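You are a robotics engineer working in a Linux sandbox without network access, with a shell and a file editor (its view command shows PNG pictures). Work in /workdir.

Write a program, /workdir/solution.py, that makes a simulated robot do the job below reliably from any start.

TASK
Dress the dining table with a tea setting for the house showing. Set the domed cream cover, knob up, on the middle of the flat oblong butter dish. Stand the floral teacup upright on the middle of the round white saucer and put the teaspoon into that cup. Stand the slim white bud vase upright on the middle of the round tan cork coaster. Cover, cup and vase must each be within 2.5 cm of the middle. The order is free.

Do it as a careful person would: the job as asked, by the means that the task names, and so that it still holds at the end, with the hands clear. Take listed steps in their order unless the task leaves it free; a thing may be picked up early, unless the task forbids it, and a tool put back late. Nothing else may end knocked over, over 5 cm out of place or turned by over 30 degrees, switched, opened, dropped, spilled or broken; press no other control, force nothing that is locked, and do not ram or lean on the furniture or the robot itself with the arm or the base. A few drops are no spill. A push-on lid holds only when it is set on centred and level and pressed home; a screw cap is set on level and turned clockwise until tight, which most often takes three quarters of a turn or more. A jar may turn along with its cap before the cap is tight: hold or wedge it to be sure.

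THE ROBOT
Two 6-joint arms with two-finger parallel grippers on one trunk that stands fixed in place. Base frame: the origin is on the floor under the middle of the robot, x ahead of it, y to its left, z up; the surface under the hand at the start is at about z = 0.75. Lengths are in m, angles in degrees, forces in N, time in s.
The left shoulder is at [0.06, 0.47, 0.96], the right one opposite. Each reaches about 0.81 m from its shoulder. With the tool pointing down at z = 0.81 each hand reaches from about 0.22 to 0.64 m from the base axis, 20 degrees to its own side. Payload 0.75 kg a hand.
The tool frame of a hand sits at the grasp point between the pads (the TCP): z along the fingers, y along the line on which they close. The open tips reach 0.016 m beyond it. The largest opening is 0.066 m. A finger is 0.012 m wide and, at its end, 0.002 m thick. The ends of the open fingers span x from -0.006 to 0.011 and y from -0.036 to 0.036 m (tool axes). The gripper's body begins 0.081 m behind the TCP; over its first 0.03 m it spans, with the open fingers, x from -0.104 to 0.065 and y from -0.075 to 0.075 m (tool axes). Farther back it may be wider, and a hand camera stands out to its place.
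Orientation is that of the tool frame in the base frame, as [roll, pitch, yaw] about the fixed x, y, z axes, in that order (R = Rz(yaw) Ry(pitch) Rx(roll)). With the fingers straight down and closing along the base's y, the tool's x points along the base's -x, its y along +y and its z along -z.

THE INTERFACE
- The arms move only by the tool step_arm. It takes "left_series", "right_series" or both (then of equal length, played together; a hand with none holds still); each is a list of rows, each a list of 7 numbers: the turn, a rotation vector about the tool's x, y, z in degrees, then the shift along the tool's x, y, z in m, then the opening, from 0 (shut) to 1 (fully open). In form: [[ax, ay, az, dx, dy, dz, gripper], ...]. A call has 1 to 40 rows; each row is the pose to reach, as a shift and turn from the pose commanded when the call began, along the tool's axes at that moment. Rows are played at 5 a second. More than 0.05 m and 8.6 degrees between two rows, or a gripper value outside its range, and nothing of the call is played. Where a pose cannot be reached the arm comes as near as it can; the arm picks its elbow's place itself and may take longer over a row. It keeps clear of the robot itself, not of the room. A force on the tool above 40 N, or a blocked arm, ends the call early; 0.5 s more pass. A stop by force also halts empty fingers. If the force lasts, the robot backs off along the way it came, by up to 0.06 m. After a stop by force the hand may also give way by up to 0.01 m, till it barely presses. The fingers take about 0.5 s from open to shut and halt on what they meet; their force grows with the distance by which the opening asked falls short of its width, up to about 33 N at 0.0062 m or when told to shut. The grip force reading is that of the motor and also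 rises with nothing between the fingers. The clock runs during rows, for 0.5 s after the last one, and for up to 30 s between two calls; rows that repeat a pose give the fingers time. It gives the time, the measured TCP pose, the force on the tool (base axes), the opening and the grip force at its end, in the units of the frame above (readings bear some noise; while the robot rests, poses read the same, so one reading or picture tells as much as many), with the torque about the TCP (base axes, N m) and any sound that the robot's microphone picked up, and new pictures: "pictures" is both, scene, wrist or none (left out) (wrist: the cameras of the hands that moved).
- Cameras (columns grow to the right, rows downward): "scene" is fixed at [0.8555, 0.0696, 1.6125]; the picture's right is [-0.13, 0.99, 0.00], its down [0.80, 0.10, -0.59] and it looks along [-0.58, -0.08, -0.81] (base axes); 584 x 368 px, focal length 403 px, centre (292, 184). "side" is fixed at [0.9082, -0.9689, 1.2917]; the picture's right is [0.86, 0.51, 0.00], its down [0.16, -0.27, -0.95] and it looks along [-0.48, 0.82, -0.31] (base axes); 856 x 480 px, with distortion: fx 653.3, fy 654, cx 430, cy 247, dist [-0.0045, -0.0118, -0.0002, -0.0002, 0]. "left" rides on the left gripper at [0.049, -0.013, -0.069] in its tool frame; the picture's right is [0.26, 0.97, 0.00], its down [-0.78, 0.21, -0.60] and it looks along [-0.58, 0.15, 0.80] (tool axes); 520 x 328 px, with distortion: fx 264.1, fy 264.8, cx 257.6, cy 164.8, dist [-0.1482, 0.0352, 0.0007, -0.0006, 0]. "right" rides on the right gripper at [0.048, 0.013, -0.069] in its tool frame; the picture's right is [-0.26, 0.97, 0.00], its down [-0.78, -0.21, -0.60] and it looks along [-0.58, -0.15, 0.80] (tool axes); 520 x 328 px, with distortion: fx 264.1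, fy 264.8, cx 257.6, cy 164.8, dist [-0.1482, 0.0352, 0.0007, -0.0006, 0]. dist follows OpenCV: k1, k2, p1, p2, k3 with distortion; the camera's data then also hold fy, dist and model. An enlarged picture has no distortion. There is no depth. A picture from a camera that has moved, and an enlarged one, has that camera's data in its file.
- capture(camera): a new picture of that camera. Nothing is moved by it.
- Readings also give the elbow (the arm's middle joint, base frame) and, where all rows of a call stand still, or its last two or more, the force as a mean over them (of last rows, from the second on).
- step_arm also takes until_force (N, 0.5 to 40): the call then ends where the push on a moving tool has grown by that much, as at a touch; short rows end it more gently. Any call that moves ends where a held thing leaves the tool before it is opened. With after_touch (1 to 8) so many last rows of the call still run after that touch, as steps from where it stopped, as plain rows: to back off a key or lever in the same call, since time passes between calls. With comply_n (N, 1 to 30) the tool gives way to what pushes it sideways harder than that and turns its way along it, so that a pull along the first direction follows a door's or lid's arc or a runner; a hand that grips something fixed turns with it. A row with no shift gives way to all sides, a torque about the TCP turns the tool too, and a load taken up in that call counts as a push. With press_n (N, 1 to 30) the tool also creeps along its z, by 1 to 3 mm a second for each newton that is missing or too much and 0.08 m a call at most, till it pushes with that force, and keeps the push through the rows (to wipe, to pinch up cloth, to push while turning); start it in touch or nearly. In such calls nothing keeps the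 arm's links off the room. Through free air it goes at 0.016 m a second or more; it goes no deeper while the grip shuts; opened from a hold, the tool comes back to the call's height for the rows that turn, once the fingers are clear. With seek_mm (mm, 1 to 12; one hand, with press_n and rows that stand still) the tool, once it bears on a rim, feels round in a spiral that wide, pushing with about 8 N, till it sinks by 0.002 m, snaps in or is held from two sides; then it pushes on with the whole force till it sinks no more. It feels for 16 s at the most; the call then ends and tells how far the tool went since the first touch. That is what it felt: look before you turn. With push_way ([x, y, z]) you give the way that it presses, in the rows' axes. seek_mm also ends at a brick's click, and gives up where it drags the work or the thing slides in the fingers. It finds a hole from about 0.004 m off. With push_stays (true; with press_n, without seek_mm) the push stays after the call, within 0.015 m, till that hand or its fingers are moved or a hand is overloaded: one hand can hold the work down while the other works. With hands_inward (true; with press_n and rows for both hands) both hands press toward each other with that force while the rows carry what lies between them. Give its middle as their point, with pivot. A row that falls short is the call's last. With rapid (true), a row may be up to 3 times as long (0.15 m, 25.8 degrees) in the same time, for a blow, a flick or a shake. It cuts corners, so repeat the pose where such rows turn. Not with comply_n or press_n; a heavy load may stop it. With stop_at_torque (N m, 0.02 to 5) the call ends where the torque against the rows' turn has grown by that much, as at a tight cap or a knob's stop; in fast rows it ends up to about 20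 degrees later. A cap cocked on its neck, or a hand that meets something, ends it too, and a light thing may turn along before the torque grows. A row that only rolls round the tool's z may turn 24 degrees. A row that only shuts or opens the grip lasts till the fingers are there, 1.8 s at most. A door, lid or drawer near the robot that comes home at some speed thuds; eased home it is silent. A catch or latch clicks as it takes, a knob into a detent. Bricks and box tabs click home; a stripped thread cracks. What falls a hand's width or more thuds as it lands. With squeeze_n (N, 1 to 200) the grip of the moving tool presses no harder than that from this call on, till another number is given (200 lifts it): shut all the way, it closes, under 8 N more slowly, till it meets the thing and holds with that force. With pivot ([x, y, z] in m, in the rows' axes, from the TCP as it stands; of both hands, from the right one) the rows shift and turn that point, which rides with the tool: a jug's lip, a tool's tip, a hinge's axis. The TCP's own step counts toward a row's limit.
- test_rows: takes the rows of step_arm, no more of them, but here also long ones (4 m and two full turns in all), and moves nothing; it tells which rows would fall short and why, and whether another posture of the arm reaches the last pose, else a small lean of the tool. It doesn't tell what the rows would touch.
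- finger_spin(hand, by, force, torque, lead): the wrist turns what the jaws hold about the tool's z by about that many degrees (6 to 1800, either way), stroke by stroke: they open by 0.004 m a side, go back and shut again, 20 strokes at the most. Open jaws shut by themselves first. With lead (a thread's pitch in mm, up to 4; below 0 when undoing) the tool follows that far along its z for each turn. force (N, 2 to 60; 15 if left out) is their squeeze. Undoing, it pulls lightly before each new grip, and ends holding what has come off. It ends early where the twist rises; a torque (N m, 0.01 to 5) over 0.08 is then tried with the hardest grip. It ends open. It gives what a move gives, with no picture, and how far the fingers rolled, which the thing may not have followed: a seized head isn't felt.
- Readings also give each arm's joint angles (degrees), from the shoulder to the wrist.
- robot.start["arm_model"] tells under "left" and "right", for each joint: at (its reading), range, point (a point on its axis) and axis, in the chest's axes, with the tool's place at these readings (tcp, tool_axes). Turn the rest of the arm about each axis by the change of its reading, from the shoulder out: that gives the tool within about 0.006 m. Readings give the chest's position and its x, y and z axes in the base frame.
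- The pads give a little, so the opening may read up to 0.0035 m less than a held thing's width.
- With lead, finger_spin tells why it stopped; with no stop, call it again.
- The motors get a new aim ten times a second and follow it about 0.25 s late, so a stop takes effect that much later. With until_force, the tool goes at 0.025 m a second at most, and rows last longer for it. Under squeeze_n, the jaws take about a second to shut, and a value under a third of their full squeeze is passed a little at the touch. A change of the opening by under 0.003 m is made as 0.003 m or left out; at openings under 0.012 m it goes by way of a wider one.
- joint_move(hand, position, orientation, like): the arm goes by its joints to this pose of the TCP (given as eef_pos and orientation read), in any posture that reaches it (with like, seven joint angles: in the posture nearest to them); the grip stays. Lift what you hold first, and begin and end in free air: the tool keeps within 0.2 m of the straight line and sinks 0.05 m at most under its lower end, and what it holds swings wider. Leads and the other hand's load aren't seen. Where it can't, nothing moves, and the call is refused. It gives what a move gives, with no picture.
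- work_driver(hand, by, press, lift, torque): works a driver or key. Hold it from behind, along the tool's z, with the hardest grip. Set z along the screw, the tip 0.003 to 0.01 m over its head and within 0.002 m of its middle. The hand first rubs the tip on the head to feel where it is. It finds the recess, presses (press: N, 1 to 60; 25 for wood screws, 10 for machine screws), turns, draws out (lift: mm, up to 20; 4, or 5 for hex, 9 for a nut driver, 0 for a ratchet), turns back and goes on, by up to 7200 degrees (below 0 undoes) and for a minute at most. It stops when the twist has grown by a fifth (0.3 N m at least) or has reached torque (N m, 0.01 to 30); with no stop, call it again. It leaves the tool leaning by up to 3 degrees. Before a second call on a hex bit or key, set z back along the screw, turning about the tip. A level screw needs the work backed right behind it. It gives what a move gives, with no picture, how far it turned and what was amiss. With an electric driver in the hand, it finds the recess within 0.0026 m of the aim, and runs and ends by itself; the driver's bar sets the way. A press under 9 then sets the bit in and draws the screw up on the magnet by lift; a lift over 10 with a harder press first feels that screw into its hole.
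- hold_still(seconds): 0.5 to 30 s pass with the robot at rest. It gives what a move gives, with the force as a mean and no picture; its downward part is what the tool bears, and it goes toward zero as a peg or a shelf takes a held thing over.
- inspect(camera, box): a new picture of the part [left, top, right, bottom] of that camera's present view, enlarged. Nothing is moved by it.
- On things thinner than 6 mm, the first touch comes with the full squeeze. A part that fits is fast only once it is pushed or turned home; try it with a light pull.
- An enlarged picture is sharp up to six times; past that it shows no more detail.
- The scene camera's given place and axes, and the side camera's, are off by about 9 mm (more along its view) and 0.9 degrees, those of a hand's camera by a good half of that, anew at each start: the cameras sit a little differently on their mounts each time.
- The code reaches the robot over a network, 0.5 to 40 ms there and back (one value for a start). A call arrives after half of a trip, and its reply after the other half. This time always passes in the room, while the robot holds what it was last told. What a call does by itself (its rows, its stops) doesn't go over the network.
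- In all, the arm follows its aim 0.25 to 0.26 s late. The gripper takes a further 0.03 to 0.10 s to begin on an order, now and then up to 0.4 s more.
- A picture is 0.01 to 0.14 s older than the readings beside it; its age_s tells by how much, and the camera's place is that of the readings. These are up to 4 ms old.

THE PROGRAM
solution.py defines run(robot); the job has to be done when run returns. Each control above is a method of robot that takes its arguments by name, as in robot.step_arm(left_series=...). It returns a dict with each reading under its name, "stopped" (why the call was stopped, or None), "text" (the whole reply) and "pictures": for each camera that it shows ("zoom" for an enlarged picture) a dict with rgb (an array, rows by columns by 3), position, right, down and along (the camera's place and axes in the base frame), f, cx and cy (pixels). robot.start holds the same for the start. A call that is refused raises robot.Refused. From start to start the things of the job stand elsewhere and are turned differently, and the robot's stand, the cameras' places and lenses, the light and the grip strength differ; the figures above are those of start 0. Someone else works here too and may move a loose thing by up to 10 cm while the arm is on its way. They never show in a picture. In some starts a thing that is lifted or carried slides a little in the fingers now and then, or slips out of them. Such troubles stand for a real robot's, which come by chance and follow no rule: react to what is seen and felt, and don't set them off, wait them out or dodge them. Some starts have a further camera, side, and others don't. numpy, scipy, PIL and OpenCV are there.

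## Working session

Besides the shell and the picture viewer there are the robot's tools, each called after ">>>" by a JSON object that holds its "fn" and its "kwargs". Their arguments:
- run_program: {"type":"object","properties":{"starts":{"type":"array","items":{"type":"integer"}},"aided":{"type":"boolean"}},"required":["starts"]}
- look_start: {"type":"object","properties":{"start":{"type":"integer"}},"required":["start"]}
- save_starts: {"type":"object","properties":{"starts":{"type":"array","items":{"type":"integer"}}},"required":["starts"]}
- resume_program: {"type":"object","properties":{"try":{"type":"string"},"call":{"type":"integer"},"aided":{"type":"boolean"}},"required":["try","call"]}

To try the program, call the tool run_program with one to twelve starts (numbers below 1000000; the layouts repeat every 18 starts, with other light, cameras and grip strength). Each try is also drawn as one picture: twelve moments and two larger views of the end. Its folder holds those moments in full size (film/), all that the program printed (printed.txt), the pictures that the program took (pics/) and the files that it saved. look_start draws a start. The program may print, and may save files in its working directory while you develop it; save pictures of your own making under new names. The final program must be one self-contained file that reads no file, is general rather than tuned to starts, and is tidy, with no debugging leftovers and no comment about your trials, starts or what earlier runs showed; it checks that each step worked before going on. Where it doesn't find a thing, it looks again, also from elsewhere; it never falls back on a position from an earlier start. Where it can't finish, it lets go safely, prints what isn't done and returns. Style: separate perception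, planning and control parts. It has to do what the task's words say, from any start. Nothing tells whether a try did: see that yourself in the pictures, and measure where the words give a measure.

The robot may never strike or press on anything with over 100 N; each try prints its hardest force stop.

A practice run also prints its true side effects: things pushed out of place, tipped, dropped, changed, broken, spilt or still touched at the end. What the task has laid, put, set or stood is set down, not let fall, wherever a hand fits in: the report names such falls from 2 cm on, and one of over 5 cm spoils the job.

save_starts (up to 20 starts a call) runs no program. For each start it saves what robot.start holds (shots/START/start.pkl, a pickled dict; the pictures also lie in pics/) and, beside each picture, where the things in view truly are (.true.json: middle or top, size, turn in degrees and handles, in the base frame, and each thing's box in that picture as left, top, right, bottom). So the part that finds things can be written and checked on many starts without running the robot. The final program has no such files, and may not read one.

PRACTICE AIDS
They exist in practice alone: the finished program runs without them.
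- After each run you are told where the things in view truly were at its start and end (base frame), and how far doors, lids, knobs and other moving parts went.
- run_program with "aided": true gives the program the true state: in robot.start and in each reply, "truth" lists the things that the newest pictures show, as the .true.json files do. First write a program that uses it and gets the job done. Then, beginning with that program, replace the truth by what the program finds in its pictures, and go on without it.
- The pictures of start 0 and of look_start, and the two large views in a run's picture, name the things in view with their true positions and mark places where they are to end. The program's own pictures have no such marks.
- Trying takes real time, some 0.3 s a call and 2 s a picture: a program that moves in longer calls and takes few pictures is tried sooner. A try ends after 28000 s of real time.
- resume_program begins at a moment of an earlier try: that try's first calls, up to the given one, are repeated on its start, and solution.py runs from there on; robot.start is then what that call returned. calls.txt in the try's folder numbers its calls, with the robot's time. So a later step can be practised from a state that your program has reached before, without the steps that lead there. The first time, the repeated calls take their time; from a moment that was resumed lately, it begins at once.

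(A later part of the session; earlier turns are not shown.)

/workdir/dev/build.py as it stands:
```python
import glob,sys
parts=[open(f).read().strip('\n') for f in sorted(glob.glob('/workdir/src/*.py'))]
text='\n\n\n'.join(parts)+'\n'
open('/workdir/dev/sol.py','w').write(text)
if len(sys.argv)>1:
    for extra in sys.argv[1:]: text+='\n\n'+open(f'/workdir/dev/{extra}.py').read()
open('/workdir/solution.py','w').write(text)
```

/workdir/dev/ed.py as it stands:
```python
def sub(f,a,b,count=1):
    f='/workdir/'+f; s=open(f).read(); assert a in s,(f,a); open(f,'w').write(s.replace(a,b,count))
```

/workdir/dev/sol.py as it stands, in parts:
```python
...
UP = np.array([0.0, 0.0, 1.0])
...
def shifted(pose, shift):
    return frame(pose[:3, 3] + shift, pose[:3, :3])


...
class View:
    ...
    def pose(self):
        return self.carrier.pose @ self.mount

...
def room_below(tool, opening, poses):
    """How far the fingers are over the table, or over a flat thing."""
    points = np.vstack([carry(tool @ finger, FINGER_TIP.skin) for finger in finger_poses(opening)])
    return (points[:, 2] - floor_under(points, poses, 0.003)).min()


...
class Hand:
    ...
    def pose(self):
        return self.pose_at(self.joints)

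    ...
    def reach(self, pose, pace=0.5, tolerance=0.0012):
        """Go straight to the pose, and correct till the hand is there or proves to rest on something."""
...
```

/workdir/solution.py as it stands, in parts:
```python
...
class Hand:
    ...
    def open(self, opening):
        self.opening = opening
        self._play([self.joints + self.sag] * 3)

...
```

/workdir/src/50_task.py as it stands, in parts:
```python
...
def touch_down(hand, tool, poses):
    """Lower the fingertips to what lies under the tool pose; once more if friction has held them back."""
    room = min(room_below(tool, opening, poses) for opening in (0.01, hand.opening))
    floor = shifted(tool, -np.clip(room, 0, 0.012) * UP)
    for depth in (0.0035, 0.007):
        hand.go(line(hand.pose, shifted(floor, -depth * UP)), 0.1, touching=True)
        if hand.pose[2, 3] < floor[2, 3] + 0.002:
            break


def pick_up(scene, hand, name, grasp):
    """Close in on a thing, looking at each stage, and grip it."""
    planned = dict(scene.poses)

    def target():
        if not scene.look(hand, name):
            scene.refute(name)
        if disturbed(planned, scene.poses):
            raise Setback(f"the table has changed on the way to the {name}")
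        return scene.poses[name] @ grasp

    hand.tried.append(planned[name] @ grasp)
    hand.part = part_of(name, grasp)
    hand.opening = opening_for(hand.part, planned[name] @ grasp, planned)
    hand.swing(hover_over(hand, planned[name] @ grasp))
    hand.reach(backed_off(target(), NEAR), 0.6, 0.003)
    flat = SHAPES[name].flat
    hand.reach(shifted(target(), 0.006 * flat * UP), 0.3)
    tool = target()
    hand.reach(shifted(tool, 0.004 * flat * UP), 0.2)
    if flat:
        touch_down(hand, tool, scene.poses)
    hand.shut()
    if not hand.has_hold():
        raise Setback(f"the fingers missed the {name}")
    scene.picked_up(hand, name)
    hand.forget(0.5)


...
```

```bash
cd /workdir && cp -r src /tmp/src_v9 && python3 - <<'EOF'
import sys; sys.path.insert(0,'dev')
from ed import sub
sub('src/50_task.py', '''    """Lower the fingertips to what lies under the tool pose; once more if friction has held them back."""
    room = min(room_below(tool, opening, poses) for opening in (0.01, hand.opening))
    floor = shifted(tool, -np.clip(room, 0, 0.012) * UP)
    for depth in (0.0035, 0.007):
''', '''    """Lower the fingertips to what lies under the tool pose; once more if friction has held them back.

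    They press on the table, but only touch a saucer or a dish, which would tip.
    """
    room = min(room_below(tool, opening, poses) for opening in (0.01, hand.opening))
    on_table = room > room_below(tool, hand.opening, {}) - 0.002
    floor = shifted(tool, -np.clip(room, 0 if on_table else -0.004, 0.012) * UP)
    hand.reach(shifted(max(tool, floor, key=lambda pose: pose[2, 3]), 0.004 * UP), 0.2)
    for depth in (0.0035, 0.007) if on_table else (0.0, 0.001):
''')
sub('src/50_task.py', '''    tool = target()
    hand.reach(shifted(tool, 0.004 * flat * UP), 0.2)
    if flat:
        touch_down(hand, tool, scene.poses)
''', '''    if flat:
        touch_down(hand, target(), scene.poses)
    else:
        hand.reach(target(), 0.2)
''')
EOF
cat dev/x_drop.py; cat src/25_scene.py
```

```text
# ---------------------------------------------------------------- own drops, to practise recovery (dev only)
_DROPS={'spoon':2,'vase':0,'cup':1,'cover':0}; _D={'left':None}; ROUNDS=26
_picked=Scene.picked_up
def _pu(self,hand,name):
    _picked(self,hand,name)
    if 'rng' not in _D: _D['rng']=np.random.default_rng(int(abs(hand.pose[0,3])*1e7))
    _D['left']=int(_D['rng'].integers(9,24)) if _DROPS[name] else None
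Scene.picked_up=_pu
_play0=Hand._play
def _pl(self,aims,**o):
    if not self.held or o or _D['left'] is None: return _play0(self,aims,**o)
    if _D['left']>=len(aims): _D['left']-=len(aims); return _play0(self,aims,**o)
    k=max(1,_D['left']); _D['left']=None; _DROPS[self.held]-=1
    if self.held=='vase':
        _play0(self,aims[:k]); held,self.held=self.held,None; T=self.pose@self.grip; a=_D['rng'].uniform(0,6.3)
        G=nudged(T,[0,0,0,0.5*np.cos(a),0.5*np.sin(a),0]); G=shifted(G,(TABLE_Z+0.004-lowest('vase',G))*UP)
        self.go(line(self.pose,G@inverse(self.grip)),0.5); self.held=held; aims=[self.joints+self.sag]*3; k=1
    aims=list(aims[:k+2]); tools=[self.arm.tool(a) for a in aims]; tools+=[tools[-1]]*2; steps=[inverse(self.command)@t for t in tools]
    rows=[[*Rotation.from_matrix(s[:3,:3]).as_rotvec(degrees=True),*s[:3,3],(0.0 if i<k else OPENINGS[self.held]/FULL_OPENING)] for i,s in enumerate(steps)]
    reply=self.robot.step_arm(**{self.side+'_series':np.array(rows[-40:]).tolist()}); self._read(reply); self.command=tools[-1]
    _S['busy']=[]; _p('DROPPED',self.held,'from',round(lowest(self.held,self.pose@self.grip)-TABLE_Z,3),(self.pose@self.grip)[:3,3]*1e3)
    raise Setback('own drop of the '+self.held)
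Hand._play=_pl
def _sh(self):
    if self.held and _D['left'] is None and self.width>OPENINGS[self.held]-0.004: self.width=0.0; self.opening=OPENINGS[self.held]; return
    _shut0(self)
_shut0=Hand.shut; Hand.shut=_sh
# ======================================================================================
# Perception: the scene
# ======================================================================================

SURE, LIKELY = 0.72, 0.6                   # shares of an outline that lie on edges
WHOLE_TABLE = grid(np.arange(0.26, 0.8, SPOT), np.arange(-0.48, 0.55, SPOT))
SLOPES = grid(around(0.3, 0.02), around(0.3, 0.02))
IN_GRIP = spread((0.004, 0.002, 0.004), (5, 7, 4))     # how far a held thing may have slid, in tool axes


def spots_near(pose):
    return pose[:2, 3] + grid((-SPOT / 2, SPOT / 2), (-SPOT / 2, SPOT / 2))


def apart(pose, other):
    return length(pose[:2, 3] - other[:2, 3])


def rest_of(name, pose):
    """The pose as it would be on the bare table, if it is near one of the ways in which the thing rests."""
    for rest in RESTS[name]:
        place = pose @ inverse(rest)
        if tilt_of(place) < 25:
            return standing(*place[:2, 3], yaw_of(place)) @ rest
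    return pose


def settled(name, pose, poses):
    """The pose in which a thing comes to rest from this one, tipped by the flat things that it lies on."""
    if name == "spoon" and in_cup(pose, poses):
        return pose
    shape, pose = SHAPES[name], rest_of(name, pose)
    if name in FLOORS:
        return pose
    points, centre = carry(pose, np.vstack([shape.corners, shape.skin])), carry(pose, shape.weight)
    points = points[points[:, 2] < points[:, 2].min() + 0.025]
    floors = floor_under(points, poses)
    slopes = SLOPES if floors.max() > TABLE_Z else np.zeros((1, 2))
    drops = (points[:, 2] - floors + slopes @ (points - centre)[:, :2].T).min(1)
    best = (drops - 0.002 * length(slopes)).argmax()
    tipped = nudged(frame(centre), [0, 0, -drops[best], slopes[best, 1], -slopes[best, 0], 0])
    return tipped @ frame(-centre) @ pose


def angle_between(pose, other):
    return np.degrees(length(difference(pose, other)[3:]))


def resting_belief(name, pose, poses, shift, yaw):
    """A thing that stands on the bare table is level; one on a flat thing less so, any other even less."""
    if name == "spoon" and in_cup(pose, poses):
        return Belief(pose, spread(0.004, 5))
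    propped = name not in FLOORS and any(
        base in poses and apart(pose, poses[base]) < SHAPES[base].radius + SHAPES[name].inner for base in FLOORS)
    height, tilt = (0.0015, 3) if tilt_of(pose) > 1 else (0.001, 1.5) if propped else (1e-4, 0.01)
    return Belief(pose, spread((shift, shift, height), (tilt, tilt, yaw)))


def levelled(name, pose, poses):
    """A thing that seems to lie nearly as it should is taken to do so."""
    expected = settled(name, pose, poses)
    return expected if angle_between(pose, expected) < 4 else pose


def mounted_belief(camera):
    """The given place of a fixed camera is most off along its view."""
    to_twist = np.kron(np.eye(2), camera[:3, :3])
    return Belief(camera, to_twist @ np.diag(spread((0.008, 0.008, 0.018), 0.8) ** 2) @ to_twist.T)


def held_belief(tool, grip, doubt):
    """A held thing slides and turns about the fingers."""
    pose, axes = tool @ grip, tool[:3, :3]
    lever = np.cross(axes.T, pose[:3, 3] - tool[:3, 3]).T
    to_twist = np.block([[axes, lever], [np.zeros((3, 3)), axes]])
    return Belief(pose, to_twist @ np.diag(doubt ** 2) @ to_twist.T)


def in_cup(spoon, poses):
    """Whether the spoon's bowl is down in the cup."""
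    if "cup" not in poses:
        return False
    x, y, z = carry(inverse(poses["cup"]) @ spoon, SPOON_BOWL)
    return np.hypot(x, y) < 0.035 and z < 0.05 and spoon[2, 0] < -0.3


def riders(name, poses):
    """What goes along when this thing is moved, with its pose in the thing's frame."""
    if name == "cup" and "spoon" in poses and in_cup(poses["spoon"], poses):
        return {"spoon": inverse(poses["cup"]) @ poses["spoon"]}
    return {}


def placed(name, pose, carried):
    return {name: pose, **{rider: pose @ offset for rider, offset in carried.items()}}


def overlaps(name, pose, others):
    """Whether the thing would stand where another of its kind, flat or tall, does."""
    return any(SHAPES[other].flat == SHAPES[name].flat and "spoon" not in (name, other) and
               apart(pose, others[other]) < 0.9 * (SHAPES[name].inner + SHAPES[other].inner) for other in others)


class Scene:
    """Where the things rest, and what the cameras make of it."""

    def __init__(self, robot, hands):
        self.robot, self.hands, self.poses = robot, hands, {}
        self.lenses = {name: picture for name, picture in robot.start["pictures"].items() if name not in HANDS}
        self.fixed = {name: mounted_belief(camera_pose(picture)) for name, picture in self.lenses.items()}
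        self.table_points = np.zeros((0, 2))
        self.last_seen, self.dropped, self.carried, self.handled = {}, {}, {}, set()
        self.overview = self.before_spoon = None          # the scene camera's last survey; that before the spoon left
        self.unseen = {}                                  # things that have gone missing since the last survey
        self.refuted = {name: [] for name in SHAPES}      # poses at which a close look did not find the thing

    # ---- pictures

    def view(self, camera, point=None, radius=0.13):
        """A new view; that of a fixed camera may be enlarged around a point."""
        if camera in self.hands:
            hand = self.hands[camera]
            view = View(self.robot.capture(camera=camera)["pictures"][camera], hand.belief(), hand.mount)
            view.screened(fingers(hand.pose, hand.width), 0.001)
        else:
            view = View(self._picture(camera, point, radius), self.fixed[camera])
        view.camera = camera
        return view.screened([body for side, hand in self.hands.items() if side != camera
                              for body in hand.bodies()], 0.004)

    def _picture(self, camera, point, radius):
        lens = self.lenses[camera]
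        if point is not None:
            local, size = carry(inverse(self.fixed[camera].pose), point), np.array(lens["rgb"].shape[1::-1])
            middle = (lens["cx"], lens["cy"]) + lens["f"] * local[:2] / local[2]
            half = size / size[1] * min(lens["f"] * radius / abs(local[2]), size[1] / 2 - 1)
            middle = np.clip(middle, half, size - half)
            box = [int(round(edge)) for edge in np.r_[middle - half, middle + half]]
            return self.robot.inspect(camera=camera, box=box)["pictures"]["zoom"]
        return self.robot.capture(camera=camera)["pictures"][camera]

    def everything(self):
        """The poses of the resting and of the held things."""
        return {**self.poses, **{hand.held: hand.pose @ hand.grip for hand in self.hands.values() if hand.held}}

    def picked_up(self, hand, name):
        self.carried = riders(name, self.poses)
        self.handled |= {name, *self.carried}
        self.dropped.pop(name, None)
        if name == "spoon":
            self.before_spoon, self.overview.change = self.overview.image, None
        hand.held, hand.grip = name, inverse(hand.pose) @ self.poses[name]
        self.poses = {other: pose for other, pose in self.poses.items() if other not in (name, *self.carried)}

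    def released(self, hand):
        self.poses.update(placed(hand.held, hand.pose @ hand.grip, self.carried))
        hand.held = None

    def refute(self, name):
        self.refuted[name].append(self.poses.pop(name, self.last_seen[name]))

    def lost(self, hand):
        self.dropped[hand.held] = hand.pose @ hand.grip
        self.last_seen.update(placed(hand.held, hand.pose @ hand.grip, self.carried))
        hand.held = None

    # ---- fitting

    def align(self, view, witnesses=()):
        """Bring a camera's belief near the truth: by the resting things, and by its hand's load in other views."""
        view.carrier.pose, hand = view.carrier.prior, self.hands.get(view.camera)
        matches = matcher([view], {name: Belief(pose) for name, pose in self.poses.items()}, self.everything())
        if hand and hand.held:
            load = Belief(hand.pose @ hand.grip)
            witnessed = matcher(witnesses, {hand.held: load}, self.poses)
            leap(view.carrier, lambda: matches() + witnessed(), loads=[load])
        elif self.poses and np.trace(view.carrier.doubt) > 0.005 ** 2:
            leap(view.carrier, matches)
            adjust([view.carrier], matches, (3, 2, 2))

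    def register(self, views, shift=0.003, grip_doubt=IN_GRIP):
        """Fit the cameras and the known things to the views together; gives the poses of the things.

        Things that are seen only from afar stay where they are, unless the shift is a wide one.
        """
        beliefs = {name: resting_belief(name, levelled(name, pose, self.poses), self.poses, shift, 3)
                   if shift > 0.01 or seen_from_close(views, name, self.poses) else Belief(pose, spread(2e-4, 0.1))
                   for name, pose in self.poses.items()}
        for view in views:
            hand = self.hands.get(view.camera)
            if hand and hand.held:
                beliefs[hand.held] = held = held_belief(view.carrier.pose, hand.grip, grip_doubt)
                leap(held, matcher(views, {hand.held: held}, self.poses))
        carriers = list(dict.fromkeys(view.carrier for view in views))
        adjust(carriers + list(beliefs.values()), matcher(views, beliefs, self.everything()), (3, 3, 2, 2, 1.5, 1.5))
        poses = {**self.everything(), **{name: belief.pose for name, belief in beliefs.items()}}
        if "spoon" in self.poses and not in_cup(poses["spoon"], poses) and seen_from_close(views, "spoon", poses):
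            poses["spoon"] = slid_lengthwise(views, "spoon", poses)
        if shift > 0.01:   # the edges of a neighbour may have drawn a thing away
            for name, former in self.poses.items():
                poses = max(poses, {**poses, name: former}, key=lambda trial: support(views, name, trial)[1])
        return poses

    def fit(self, views):
        for index, view in enumerate(views):
            self.align(view, views[:index])
        return self.register(views)

    def commit(self, views, poses):
        """Keep what a fit has found."""
        self.poses = {name: poses[name] for name in self.poses}
        self.last_seen.update(self.poses)
        for camera, view in {view.camera: view for view in views}.items():
            if camera in self.fixed:
                leeway = np.diag(spread(5e-4, 0.05) ** 2)
                self.fixed[camera] = Belief(view.carrier.pose, view.carrier.covariance + leeway)
                continue
            hand = self.hands[camera]
            hand.learn(view.carrier)
            if hand.held:
                hand.grip = inverse(hand.pose) @ poses[hand.held]

    # ---- finding

    def others(self, name):
        return {other: pose for other, pose in self.everything().items() if other != name}

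    def credence(self, views, name, pose):
        """The support for a thing at a pose, less for what speaks against that pose."""
        others = self.others(name)
        poses = {**others, name: pose}
        shown, on_edges = support(views, name, poses)
        if shown < 0.3 or overlaps(name, pose, others):
            return 0.0
        on_edges *= tone_match(views[0], name, poses)
        if name == "spoon" and in_cup(pose, others):   # it mirrors the cup and stands out less, but it must be new
            unchanged = self.overview.change is not None and novelty(self.overview, name, poses) < 0.12
            on_edges *= 0.7 if unchanged else 1.15
        elif name == "spoon":   # thin as it is, it also fits along the edges of other things, but those are not new
            crowded = 1 - 0.2 * crowding(views[0], name, poses)
            on_edges *= np.interp(novelty(self.overview, name, poses), (0.25, 0.55), (crowded, 1.2))
            on_edges *= max(evidence(view, name, poses)[0] for view in views) ** 0.3
        return on_edges * 0.88 ** sum(apart(pose, refuted) < 0.03 for refuted in self.refuted[name])

    def refined(self, views, name, pose):
        """The pose near this one that fits the views best, and its credence."""
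        others = self.others(name)
        for slacks in ((3, 2), (2, 1.5, 1.5)):
            belief = resting_belief(name, settled(name, pose, others), others, 0.01, 15)
            adjust([belief], matcher(views, {name: belief}, others), slacks)
            pose = belief.pose
        return pose, self.credence(views, name, pose)

    def trials(self, view, name, spots, rests):
        """Poses at which the view may show the thing, on the table or on what else is there."""
        others, poses = self.others(name), []
        avoided = {other: at for other, at in others.items() if other not in FLOORS or name not in self.handled}
        for pose in [pose for rest in rests for pose in search(view, name, rest, spots, avoided)]:
            sight = view.pose[:3, 3] - pose[:3, 3]
            rise = difference(settled(name, pose, others), pose)[2]
            poses.append(shifted(pose, rise * sight / max(sight[2], 0.1)))
        if name in self.poses and name != "spoon":   # the search passes over places that are half hidden
            belief = resting_belief(name, self.poses[name], others, 0.015, 10)
            leap(belief, matcher([view], {name: belief}, others))
            poses.append(belief.pose)
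        lying = name not in self.handled or (name in self.poses and not in_cup(self.poses[name], others))
        if name == "spoon" and not lying and "cup" in others and length(spots - others["cup"][:2, 3]).min() < SPOT:
            leaning = [others["cup"] @ spoon_in_cup(azimuth, roll, leaning=True)
                       for azimuth in range(0, 360, 4) for roll in (0, 180)]
            poses.append(max(leaning, key=lambda pose: evidence(view, name, {**others, name: pose})[1]))
        return poses

    def find(self, views, name, spots, rests, judges=()):
        """The likeliest pose of a thing near the spots in the views, and its credence in them and the judges."""
        trials = [pose for view in views for pose in self.trials(view, name, spots, rests)]
        views = [*views, *judges]
        found = sorted((self.refined(views, name, pose) for pose in trials), key=lambda pair: -pair[1])
        if name == "spoon":
            found = self._from_close(views, name, [pose for pose, credence in found if credence > 0.45])
        pose, credence = found[0] if found else (None, 0.0)
        if name == "cup" and credence > LIKELY:
            pose = self._turned_to_handle(views, pose)
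        return pose, credence

    def _turned_to_handle(self, views, cup):
        """The cup's turn shows only in its handle, so try them all; in doubt it has not turned."""
        views, former = views + [self.view("scene", cup[:3, 3], 0.09)], self.last_seen.get("cup", cup)

        def score(pose):
            as_before = abs(wrapped(yaw_of(pose) - yaw_of(former))) < 15
            return sum(explained(view, "cup", {**self.everything(), "cup": pose}) for view in views) + 0.02 * as_before
        cup = self.refined(views, "cup", cup)[0]
        return max((cup @ frame(rotation=turn("z", yaw)) for yaw in range(0, 360, 10)), key=score)

    def _from_close(self, views, name, poses):
        """Judge the poses at the first few places again, with an enlarged picture of each place."""
        found, places = [], []
        for pose in poses:
            if len(places) < 4 and all(apart(pose, place) > 0.02 for place in places):
                places.append(pose)
                closer = views + [self.view("scene", pose[:3, 3], 0.09)]
                found += [self.refined(closer, name, near) for near in poses if apart(near, pose) <= 0.02]
                if max(credence for _, credence in found) > SURE:
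                    break
        return sorted(found, key=lambda pair: -pair[1])

    def follow(self, views, watched, poses, least):
        """Search again for things that the views don't show where they were; tells whether that changed any.

        A watched thing is searched for at any doubt, another only if it has clearly gone. One that has less
        than the least support, and is not found nearby either, counts as missing.
        """
        changed = False
        for name in [name for name in SHAPES if name in self.poses and (name in watched or name != "spoon")]:
            shown, on_edges = support(views, name, poses)
            if shown > 0.35 and on_edges < (SURE if name in watched else 0.5):
                pose, better = self.find(views, name, spots_near(self.poses[name]), self.rests(name))
                if better > max(LIKELY, on_edges + 0.1, self.credence(views, name, poses[name]) + 0.1):
                    self.poses[name], changed = pose, True
                elif on_edges < least:
                    self.unseen[name], changed = self.poses.pop(name), True
        return changed

    def rests(self, name):
        """A thing that the robot has not yet handled is expected the right way up."""
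        return RESTS[name] if name in self.handled else RESTS[name][:1]

    def look(self, hand, subject, point=None):
        """Look with a hand's camera and the scene camera; tells whether the subject is where it is believed."""
        views = [self.view("scene", point), self.view(hand.side)]
        poses = self.fit(views)
        if self.follow(views, [BASES[subject] if hand.held else subject], poses, 0.4):
            poses = self.fit(views)
        if hand.held and any(shown > 0.15 and on_edges < SURE
                             for shown, on_edges in (evidence(view, subject, poses) for view in views)):
            before = support(views, subject, poses)[1]
            poses = self.register(views, grip_doubt=3 * IN_GRIP)
            if support(views, subject, poses)[1] < before + 0.03:
                poses = self.register(views)
        shown, on_edges = support(views, subject, poses) if subject in poses else (0, 0)
        seen = shown > 0.1 and on_edges > 0.5
        if seen or not hand.held:
            self.commit(views, poses)
        else:   # the fit is not to be trusted; the next one searches more widely
            hand.forget(2)
        return seen

    def survey(self):
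        """With the hands out of the way, check every thing and search for those that are missing."""
        known, self.overview, views = set(self.poses), self.view("scene"), []
        if self.before_spoon is not None:
            self.overview.change = self.overview.contrast_with(self.before_spoon)
        for view in (self.overview, self.view("left"), self.view("right")):
            views.append(view)
            self.align(view)
            if not self.poses:
                self.find_landmarks(views)
            self.poses = self.register(views, 0.02)
        self.follow(views, known, self.poses, 0.5)
        if "side" in self.fixed and known and len(self.poses) < len(SHAPES):
            views.append(self.view("side"))
            self.align(views[-1])
        for name in SHAPES:
            if name not in self.poses or (name not in known and self.credence(views, name, self.poses[name]) < SURE):
                self.recover(views, name, thorough=True)
        self.commit(views, self.register(views, 0.02))
        self.unseen = {}
        footprints = [carry(pose, 0.8 * SHAPES[name].corners)[:, :2] for name, pose in self.poses.items()]
        self.table_points = np.vstack([self.table_points] + footprints)

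    def find_landmarks(self, views):
        """Find things for the hand cameras to align by; doubtful ones again, once the rest have placed the camera."""
        for _ in range(2):
            self.poses = {name: pose for name, pose in self.poses.items() if self.credence(views, name, pose) > SURE}
            for name in [name for name in SHAPES if name != "spoon" and name not in self.poses]:
                self.recover(views, name, thorough=False)
            self.poses = self.register(views, 0.02)

    def recover(self, views, name, thorough):
        """Search for a thing: near where it was, then anywhere and, if thorough, in enlarged pictures of all."""
        def enlarged(place, rests):
            tile = self.view("scene", (*place[:2, 3], TABLE_Z), 0.17)
            return self.find([tile], name, spots_near(place), rests, views)

        def searches():
            if name in self.poses:
                yield self.refined(views, name, self.poses.pop(name))
            if name in self.last_seen:
                yield self.find(views, name, spots_near(self.last_seen[name]), RESTS[name])
                yield enlarged(self.last_seen[name], RESTS[name])
            yield self.find(views[:3], name, WHOLE_TABLE, self.rests(name), views[3:])
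            if thorough and best[1] < (SURE + LIKELY) / 2:
                for x, y in grid((0.33, 0.57), (-0.12, 0.12, -0.36, 0.36)):
                    yield enlarged(standing(x, y), RESTS[name])
        best = (None, 0.0)
        for found in searches():
            best = max(best, found, key=lambda pair: pair[1])
            if best[1] > SURE:
                break
        if best[1] > LIKELY:
            self.poses[name] = best[0]
```

```bash
cd /workdir && export OMP_NUM_THREADS=1 && python3 dev/build.py x_debug x_drop && python3 -c "import ast;ast.parse(open('solution.py').read())"
```

```text
(no output)
```

>>> {"fn": "run_program", "kwargs": {"starts": [8,3,5,14,16,9], "aided": true}}

```text
start 8: the program ran to its end; ended at 995 s after 487 calls; force stops 0; side effects: none; picture: runs/031_start8/film.png
truly, at the start (base frame, m): butter dish lid middle [0.511, 0.257, 0.787], turned 90.0 degrees; butter dish top [0.582, -0.093, 0.756], turned 87.0 degrees; floral teacup middle [0.301, 0.218, 0.783], turned 0.0 degrees; saucer top [0.366, -0.019, 0.755], turned 4.0 degrees; teaspoon middle [0.388, -0.15, 0.757], turned -172.0 degrees; bud vase middle [0.592, -0.29, 0.825], turned 162.0 degrees; coaster top [0.413, -0.302, 0.756], turned 163.0 degrees; gold-rimmed saucer middle [0.366, -0.019, 0.759], turned 4.0 degrees; coaster middle [0.413, -0.302, 0.753], turned 163.0 degrees; butter dish middle [0.582, -0.093, 0.758], turned 87.0 degrees
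truly, at the end (base frame, m): butter dish lid middle [0.586, -0.093, 0.794], turned 87.0 degrees; floral teacup middle [0.378, -0.006, 0.788], turned 0.0 degrees; saucer top [0.371, -0.01, 0.755], turned 2.0 degrees; teaspoon middle [0.388, -0.025, 0.811], turned 151.0 degrees; bud vase middle [0.412, -0.301, 0.831], turned 160.0 degrees; coaster top [0.413, -0.302, 0.756], turned 163.0 degrees; coaster middle [0.413, -0.302, 0.753], turned 163.0 degrees
the table has changed on the way to the cup
own drop of the cup
the cup has slipped from the fingers
own drop of the spoon
the spoon has slipped from the fingers
own drop of the spoon
the spoon has slipped from the fingers
there is no way to carry the spoon
there is no way to carry the spoon
there is no way to carry the spoon
there is no way to carry the spoon
there is no way to carry the spoon
the right hand does not get where it is sent
there is no way to carry the spoon
there is no way to carry the spoon
done: set the cover on the butter dish
done: stand the cup on the saucer
done: put the spoon into the cup
done: stand the vase on the coaster
end: cover 4 cup 8 spoon 21 vase 1
looks 93 cpu 410

start 3: the program ran to its end; ended at 1071 s after 444 calls; force stops 0; side effects: teaspoon on the floor; picture: runs/031_start3/film.png
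truly, at the start (base frame, m): butter dish lid middle [0.529, 0.281, 0.787], turned 90.0 degrees; butter dish top [0.54, 0.031, 0.756], turned 90.0 degrees; floral teacup middle [0.329, 0.23, 0.783], turned 0.0 degrees; saucer top [0.378, 0.059, 0.755], turned -3.0 degrees; teaspoon middle [0.37, -0.049, 0.757], turned 0.0 degrees; bud vase middle [0.472, -0.234, 0.825], turned -177.0 degrees; coaster top [0.27, -0.177, 0.756], turned 97.0 degrees; coaster middle [0.27, -0.177, 0.753], turned 97.0 degrees; gold-rimmed saucer middle [0.378, 0.059, 0.759], turned -3.0 degrees; butter dish middle [0.54, 0.031, 0.758], turned 90.0 degrees
truly, at the end (base frame, m): butter dish lid middle [0.539, 0.029, 0.794], turned 90.0 degrees; floral teacup middle [0.387, 0.052, 0.788], turned -30.0 degrees; saucer top [0.378, 0.059, 0.755], turned -3.0 degrees; bud vase middle [0.269, -0.177, 0.831], turned -175.0 degrees; coaster top [0.27, -0.177, 0.756], turned 96.0 degrees; coaster middle [0.27, -0.177, 0.753], turned 96.0 degrees
the table has changed on the way to the cover
own drop of the cup
the cup has slipped from the fingers
own drop of the spoon
the spoon has slipped from the fingers
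done: set the cover on the butter dish
done: stand the cup on the saucer
NOT done: put the spoon into the cup
done: stand the vase on the coaster
end: cover 2 cup 3 spoon 155 vase 1
looks 59 cpu 814

start 5: the program ran to its end; ended at 522 s after 299 calls; force stops 0; side effects: none; picture: runs/031_start5/film.png
truly, at the start (base frame, m): butter dish lid middle [0.537, 0.227, 0.787], turned 90.0 degrees; butter dish top [0.568, -0.087, 0.756], turned 98.0 degrees; floral teacup middle [0.378, 0.209, 0.783], turned 0.0 degrees; saucer top [0.327, 0.008, 0.755], turned 141.0 degrees; teaspoon middle [0.37, -0.152, 0.757], turned 0.0 degrees; bud vase middle [0.519, -0.273, 0.825], turned 120.0 degrees; coaster top [0.311, -0.293, 0.756], turned -179.0 degrees; gold-rimmed saucer middle [0.327, 0.008, 0.759], turned 141.0 degrees; coaster middle [0.311, -0.293, 0.753], turned -179.0 degrees; butter dish middle [0.568, -0.087, 0.758], turned 98.0 degrees
truly, at the end (base frame, m): butter dish lid middle [0.57, -0.084, 0.794], turned 98.0 degrees; floral teacup middle [0.338, 0.011, 0.788], turned 3.0 degrees; saucer top [0.327, 0.008, 0.755], turned 141.0 degrees; teaspoon middle [0.3, 0.033, 0.812], turned -41.0 degrees; bud vase middle [0.312, -0.291, 0.831], turned 119.0 degrees; coaster top [0.311, -0.293, 0.756], turned -179.0 degrees; coaster middle [0.311, -0.293, 0.753], turned -179.0 degrees
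own drop of the cup
the cup has slipped from the fingers
own drop of the spoon
the spoon has slipped from the fingers
own drop of the spoon
the spoon has slipped from the fingers
done: set the cover on the butter dish
done: stand the cup on the saucer
done: put the spoon into the cup
done: stand the vase on the coaster
end: cover 4 cup 4 spoon 44 vase 2
looks 56 cpu 160

start 14: the program ran to its end; ended at 524 s after 271 calls; force stops 0; side effects: none; picture: runs/031_start14/film.png
truly, at the start (base frame, m): butter dish lid middle [0.586, 0.293, 0.787], turned 90.0 degrees; butter dish top [0.562, 0.066, 0.756], turned -170.0 degrees; floral teacup middle [0.316, 0.194, 0.783], turned 0.0 degrees; saucer top [0.351, 0.06, 0.755], turned 0.0 degrees; teaspoon middle [0.331, -0.05, 0.757], turned 0.0 degrees; bud vase middle [0.544, -0.121, 0.825], turned -72.0 degrees; coaster top [0.389, -0.206, 0.756], turned 128.0 degrees; gold-rimmed saucer middle [0.351, 0.06, 0.759], turned 0.0 degrees; coaster middle [0.389, -0.206, 0.753], turned 128.0 degrees; butter dish middle [0.562, 0.066, 0.758], turned -170.0 degrees
truly, at the end (base frame, m): butter dish lid middle [0.569, 0.072, 0.794], turned 11.0 degrees; butter dish top [0.562, 0.066, 0.756], turned -170.0 degrees; floral teacup middle [0.357, 0.05, 0.788], turned -32.0 degrees; saucer top [0.348, 0.056, 0.755], turned -1.0 degrees; teaspoon middle [0.327, 0.084, 0.811], turned -67.0 degrees; bud vase middle [0.389, -0.205, 0.831], turned -79.0 degrees; coaster top [0.389, -0.206, 0.756], turned 128.0 degrees; coaster middle [0.389, -0.206, 0.753], turned 128.0 degrees
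the table has changed on the way to the cover
own drop of the cup
the cup has slipped from the fingers
own drop of the spoon
the spoon has slipped from the fingers
own drop of the spoon
the spoon has slipped from the fingers
done: set the cover on the butter dish
done: stand the cup on the saucer
done: put the spoon into the cup
done: stand the vase on the coaster
end: cover 9 cup 4 spoon 45 vase 1
looks 50 cpu 166

start 16: the program ran to its end; ended at 1282 s after 503 calls; force stops 0; side effects: none; picture: runs/031_start16/film.png
truly, at the start (base frame, m): butter dish lid middle [0.525, 0.286, 0.787], turned 90.0 degrees; butter dish top [0.532, 0.003, 0.756], turned 95.0 degrees; floral teacup middle [0.314, 0.343, 0.783], turned 0.0 degrees; saucer top [0.339, 0.06, 0.755], turned 0.0 degrees; teaspoon middle [0.319, -0.05, 0.757], turned 0.0 degrees; bud vase middle [0.496, -0.257, 0.825], turned -82.0 degrees; coaster top [0.347, -0.217, 0.756], turned 33.0 degrees; gold-rimmed saucer middle [0.339, 0.06, 0.759], turned 0.0 degrees; coaster middle [0.347, -0.217, 0.753], turned 33.0 degrees; butter dish middle [0.532, 0.003, 0.758], turned 95.0 degrees
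truly, at the end (base frame, m): butter dish lid middle [0.534, 0.002, 0.794], turned 95.0 degrees; floral teacup middle [0.329, 0.059, 0.788], turned -164.0 degrees; saucer top [0.339, 0.06, 0.755], turned 0.0 degrees; teaspoon middle [0.292, -0.034, 0.754], turned 20.0 degrees; bud vase middle [0.346, -0.218, 0.831], turned -82.0 degrees; coaster top [0.347, -0.217, 0.756], turned 33.0 degrees; coaster middle [0.347, -0.217, 0.753], turned 33.0 degrees
own drop of the cup
the cup has slipped from the fingers
own drop of the spoon
the spoon has slipped from the fingers
the fingers missed the spoon
own drop of the spoon
the spoon has slipped from the fingers
done: set the cover on the butter dish
done: stand the cup on the saucer
NOT done: put the spoon into the cup
done: stand the vase on the coaster
end: cover 2 cup 5 spoon 100 vase 1
looks 64 cpu 915

start 9: the program ran to its end; ended at 449 s after 241 calls; force stops 0; side effects: none; picture: runs/031_start9/film.png
truly, at the start (base frame, m): butter dish lid middle [0.705, 0.13, 0.787], turned 90.0 degrees; butter dish top [0.59, -0.042, 0.756], turned 90.0 degrees; floral teacup middle [0.428, 0.163, 0.783], turned 0.0 degrees; saucer top [0.44, -0.012, 0.755], turned 0.0 degrees; teaspoon middle [0.321, -0.168, 0.757], turned 109.0 degrees; bud vase middle [0.587, -0.192, 0.825], turned 31.0 degrees; coaster top [0.444, -0.235, 0.756], turned 34.0 degrees; coaster middle [0.444, -0.235, 0.753], turned 34.0 degrees; gold-rimmed saucer middle [0.44, -0.012, 0.759], turned 0.0 degrees; butter dish middle [0.59, -0.042, 0.758], turned 90.0 degrees
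truly, at the end (base frame, m): butter dish lid middle [0.592, -0.043, 0.794], turned 89.0 degrees; floral teacup middle [0.451, -0.015, 0.788], turned -1.0 degrees; saucer top [0.44, -0.012, 0.755], turned 0.0 degrees; teaspoon middle [0.467, -0.014, 0.81], turned 178.0 degrees; bud vase middle [0.445, -0.236, 0.831], turned 21.0 degrees; coaster top [0.444, -0.236, 0.756], turned 34.0 degrees; coaster middle [0.444, -0.236, 0.753], turned 34.0 degrees
own drop of the cup
the cup has slipped from the fingers
own drop of the spoon
the spoon has slipped from the fingers
own drop of the spoon
the spoon has slipped from the fingers
done: set the cover on the butter dish
done: stand the cup on the saucer
done: put the spoon into the cup
done: stand the vase on the coaster
end: cover 2 cup 4 spoon 16 vase 1
looks 48 cpu 136
```

```bash
cd /workdir && ls runs/031_start16 runs/031_start3 && grep -n -i -E "DROPPED|missed|slipped|no way" runs/031_start3/log.txt runs/031_start16/log.txt runs/031_start8/log.txt | head -40
```

```text
runs/031_start16:
calls.txt
film
film.png
log.txt
look01.jpg
look02.jpg
look03.jpg
look04.jpg
look05.jpg
look06.jpg
look07.jpg
look08.jpg
look09.jpg
look10.jpg
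look11.jpg
look12.jpg
look13.jpg
look14.jpg
look15.jpg
look16.jpg
look17.jpg
look18.jpg
look19.jpg
look20.jpg
look21.jpg
look22.jpg
look23.jpg
look24.jpg
look25.jpg
look26.jpg
look27.jpg
look28.jpg
look29.jpg
look30.jpg
look31.jpg
look32.jpg
look33.jpg
look34.jpg
look35.jpg
look36.jpg
look37.jpg
look38.jpg
look39.jpg
look40.jpg
look41.jpg
look42.jpg
look43.jpg
look44.jpg
look45.jpg
look46.jpg
look47.jpg
look48.jpg
look49.jpg
look50.jpg
look51.jpg
look52.jpg
look53.jpg
look54.jpg
look55.jpg
look56.jpg
look57.jpg
look58.jpg
look59.jpg
look60.jpg
look61.jpg
look62.jpg
look63.jpg
look64.jpg
pics
printed.txt
solution.py
state01.pkl
state02.pkl
state03.pkl
state04.pkl
state05.pkl
state06.pkl
state07.pkl
state08.pkl
state09.pkl
state10.pkl
state11.pkl
state12.pkl
state13.pkl
state14.pkl
state15.pkl
state16.pkl
state17.pkl
state18.pkl
state19.pkl
state20.pkl
state21.pkl
state22.pkl
state23.pkl
state24.pkl
state25.pkl
state26.pkl
state27.pkl
state28.pkl
state29.pkl
state30.pkl
state31.pkl
state32.pkl
state33.pkl
state34.pkl
state35.pkl
state36.pkl
state37.pkl
state38.pkl
state39.pkl
state40.pkl
state41.pkl
state42.pkl
state43.pkl
state44.pkl
state45.pkl
state46.pkl
state47.pkl
state48.pkl
state49.pkl
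state50.pkl
state51.pkl
state52.pkl
state53.pkl
state54.pkl
state55.pkl
state56.pkl
state57.pkl
state58.pkl
state59.pkl
state60.pkl
state61.pkl
state62.pkl
state63.pkl
state64.pkl

runs/031_start3:
calls.txt
film
film.png
log.txt
look01.jpg
look02.jpg
look03.jpg
look04.jpg
look05.jpg
look06.jpg
look07.jpg
look08.jpg
look09.jpg
look10.jpg
look11.jpg
look12.jpg
look13.jpg
look14.jpg
look15.jpg
look16.jpg
look17.jpg
look18.jpg
look19.jpg
look20.jpg
look21.jpg
look22.jpg
look23.jpg
look24.jpg
look25.jpg
look26.jpg
look27.jpg
look28.jpg
look29.jpg
look30.jpg
look31.jpg
look32.jpg
look33.jpg
look34.jpg
look35.jpg
look36.jpg
look37.jpg
look38.jpg
look39.jpg
look40.jpg
look41.jpg
look42.jpg
look43.jpg
look44.jpg
look45.jpg
look46.jpg
look47.jpg
look48.jpg
look49.jpg
look50.jpg
look51.jpg
look52.jpg
look53.jpg
look54.jpg
look55.jpg
look56.jpg
look57.jpg
look58.jpg
look59.jpg
pics
printed.txt
solution.py
state01.pkl
state02.pkl
state03.pkl
state04.pkl
state05.pkl
state06.pkl
state07.pkl
state08.pkl
state09.pkl
state10.pkl
state11.pkl
state12.pkl
state13.pkl
state14.pkl
state15.pkl
state16.pkl
state17.pkl
state18.pkl
state19.pkl
state20.pkl
state21.pkl
state22.pkl
state23.pkl
state24.pkl
state25.pkl
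state26.pkl
state27.pkl
state28.pkl
state29.pkl
state30.pkl
state31.pkl
state32.pkl
state33.pkl
state34.pkl
state35.pkl
state36.pkl
state37.pkl
state38.pkl
state39.pkl
state40.pkl
state41.pkl
state42.pkl
state43.pkl
state44.pkl
state45.pkl
state46.pkl
state47.pkl
state48.pkl
state49.pkl
state50.pkl
state51.pkl
state52.pkl
state53.pkl
state54.pkl
state55.pkl
state56.pkl
state57.pkl
state58.pkl
state59.pkl
runs/031_start3/log.txt:90:[70 139s] DROPPED cup from 0.03 [425.7 191.1 780.2]
runs/031_start3/log.txt:161:[138 249s] DROPPED spoon from 0.092 [253.9  13.3 866.7]
runs/031_start16/log.txt:75:[60 121s] DROPPED cup from 0.031 [412.2 184.9 781.4]
runs/031_start16/log.txt:147:[123 226s] DROPPED spoon from 0.047 [315.5 -33.8 799.9]
runs/031_start16/log.txt:175:[163 334s] SETBACK in pick_up the fingers missed the spoon
runs/031_start16/log.txt:202:[201 414s] DROPPED spoon from 0.02 [306.  -35.9 770.2]
runs/031_start8/log.txt:133:[101 186s] DROPPED cup from 0.03 [392.2 213.5 780.1]
runs/031_start8/log.txt:202:[163 285s] DROPPED spoon from 0.084 [381.7 -83.1 854.8]
runs/031_start8/log.txt:232:[196 353s] DROPPED spoon from 0.072 [341.3 -71.  839.8]
runs/031_start8/log.txt:311:[268 502s] SETBACK in bring there is no way to carry the spoon
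runs/031_start8/log.txt:317:[271 511s] SETBACK in bring there is no way to carry the spoon
runs/031_start8/log.txt:323:[274 520s] SETBACK in bring there is no way to carry the spoon
runs/031_start8/log.txt:329:[277 529s] SETBACK in bring there is no way to carry the spoon
runs/031_start8/log.txt:367:[309 608s] SETBACK in bring there is no way to carry the spoon
runs/031_start8/log.txt:389:[329 648s] SETBACK in bring there is no way to carry the spoon
runs/031_start8/log.txt:394:[332 657s] SETBACK in bring there is no way to carry the spoon
```

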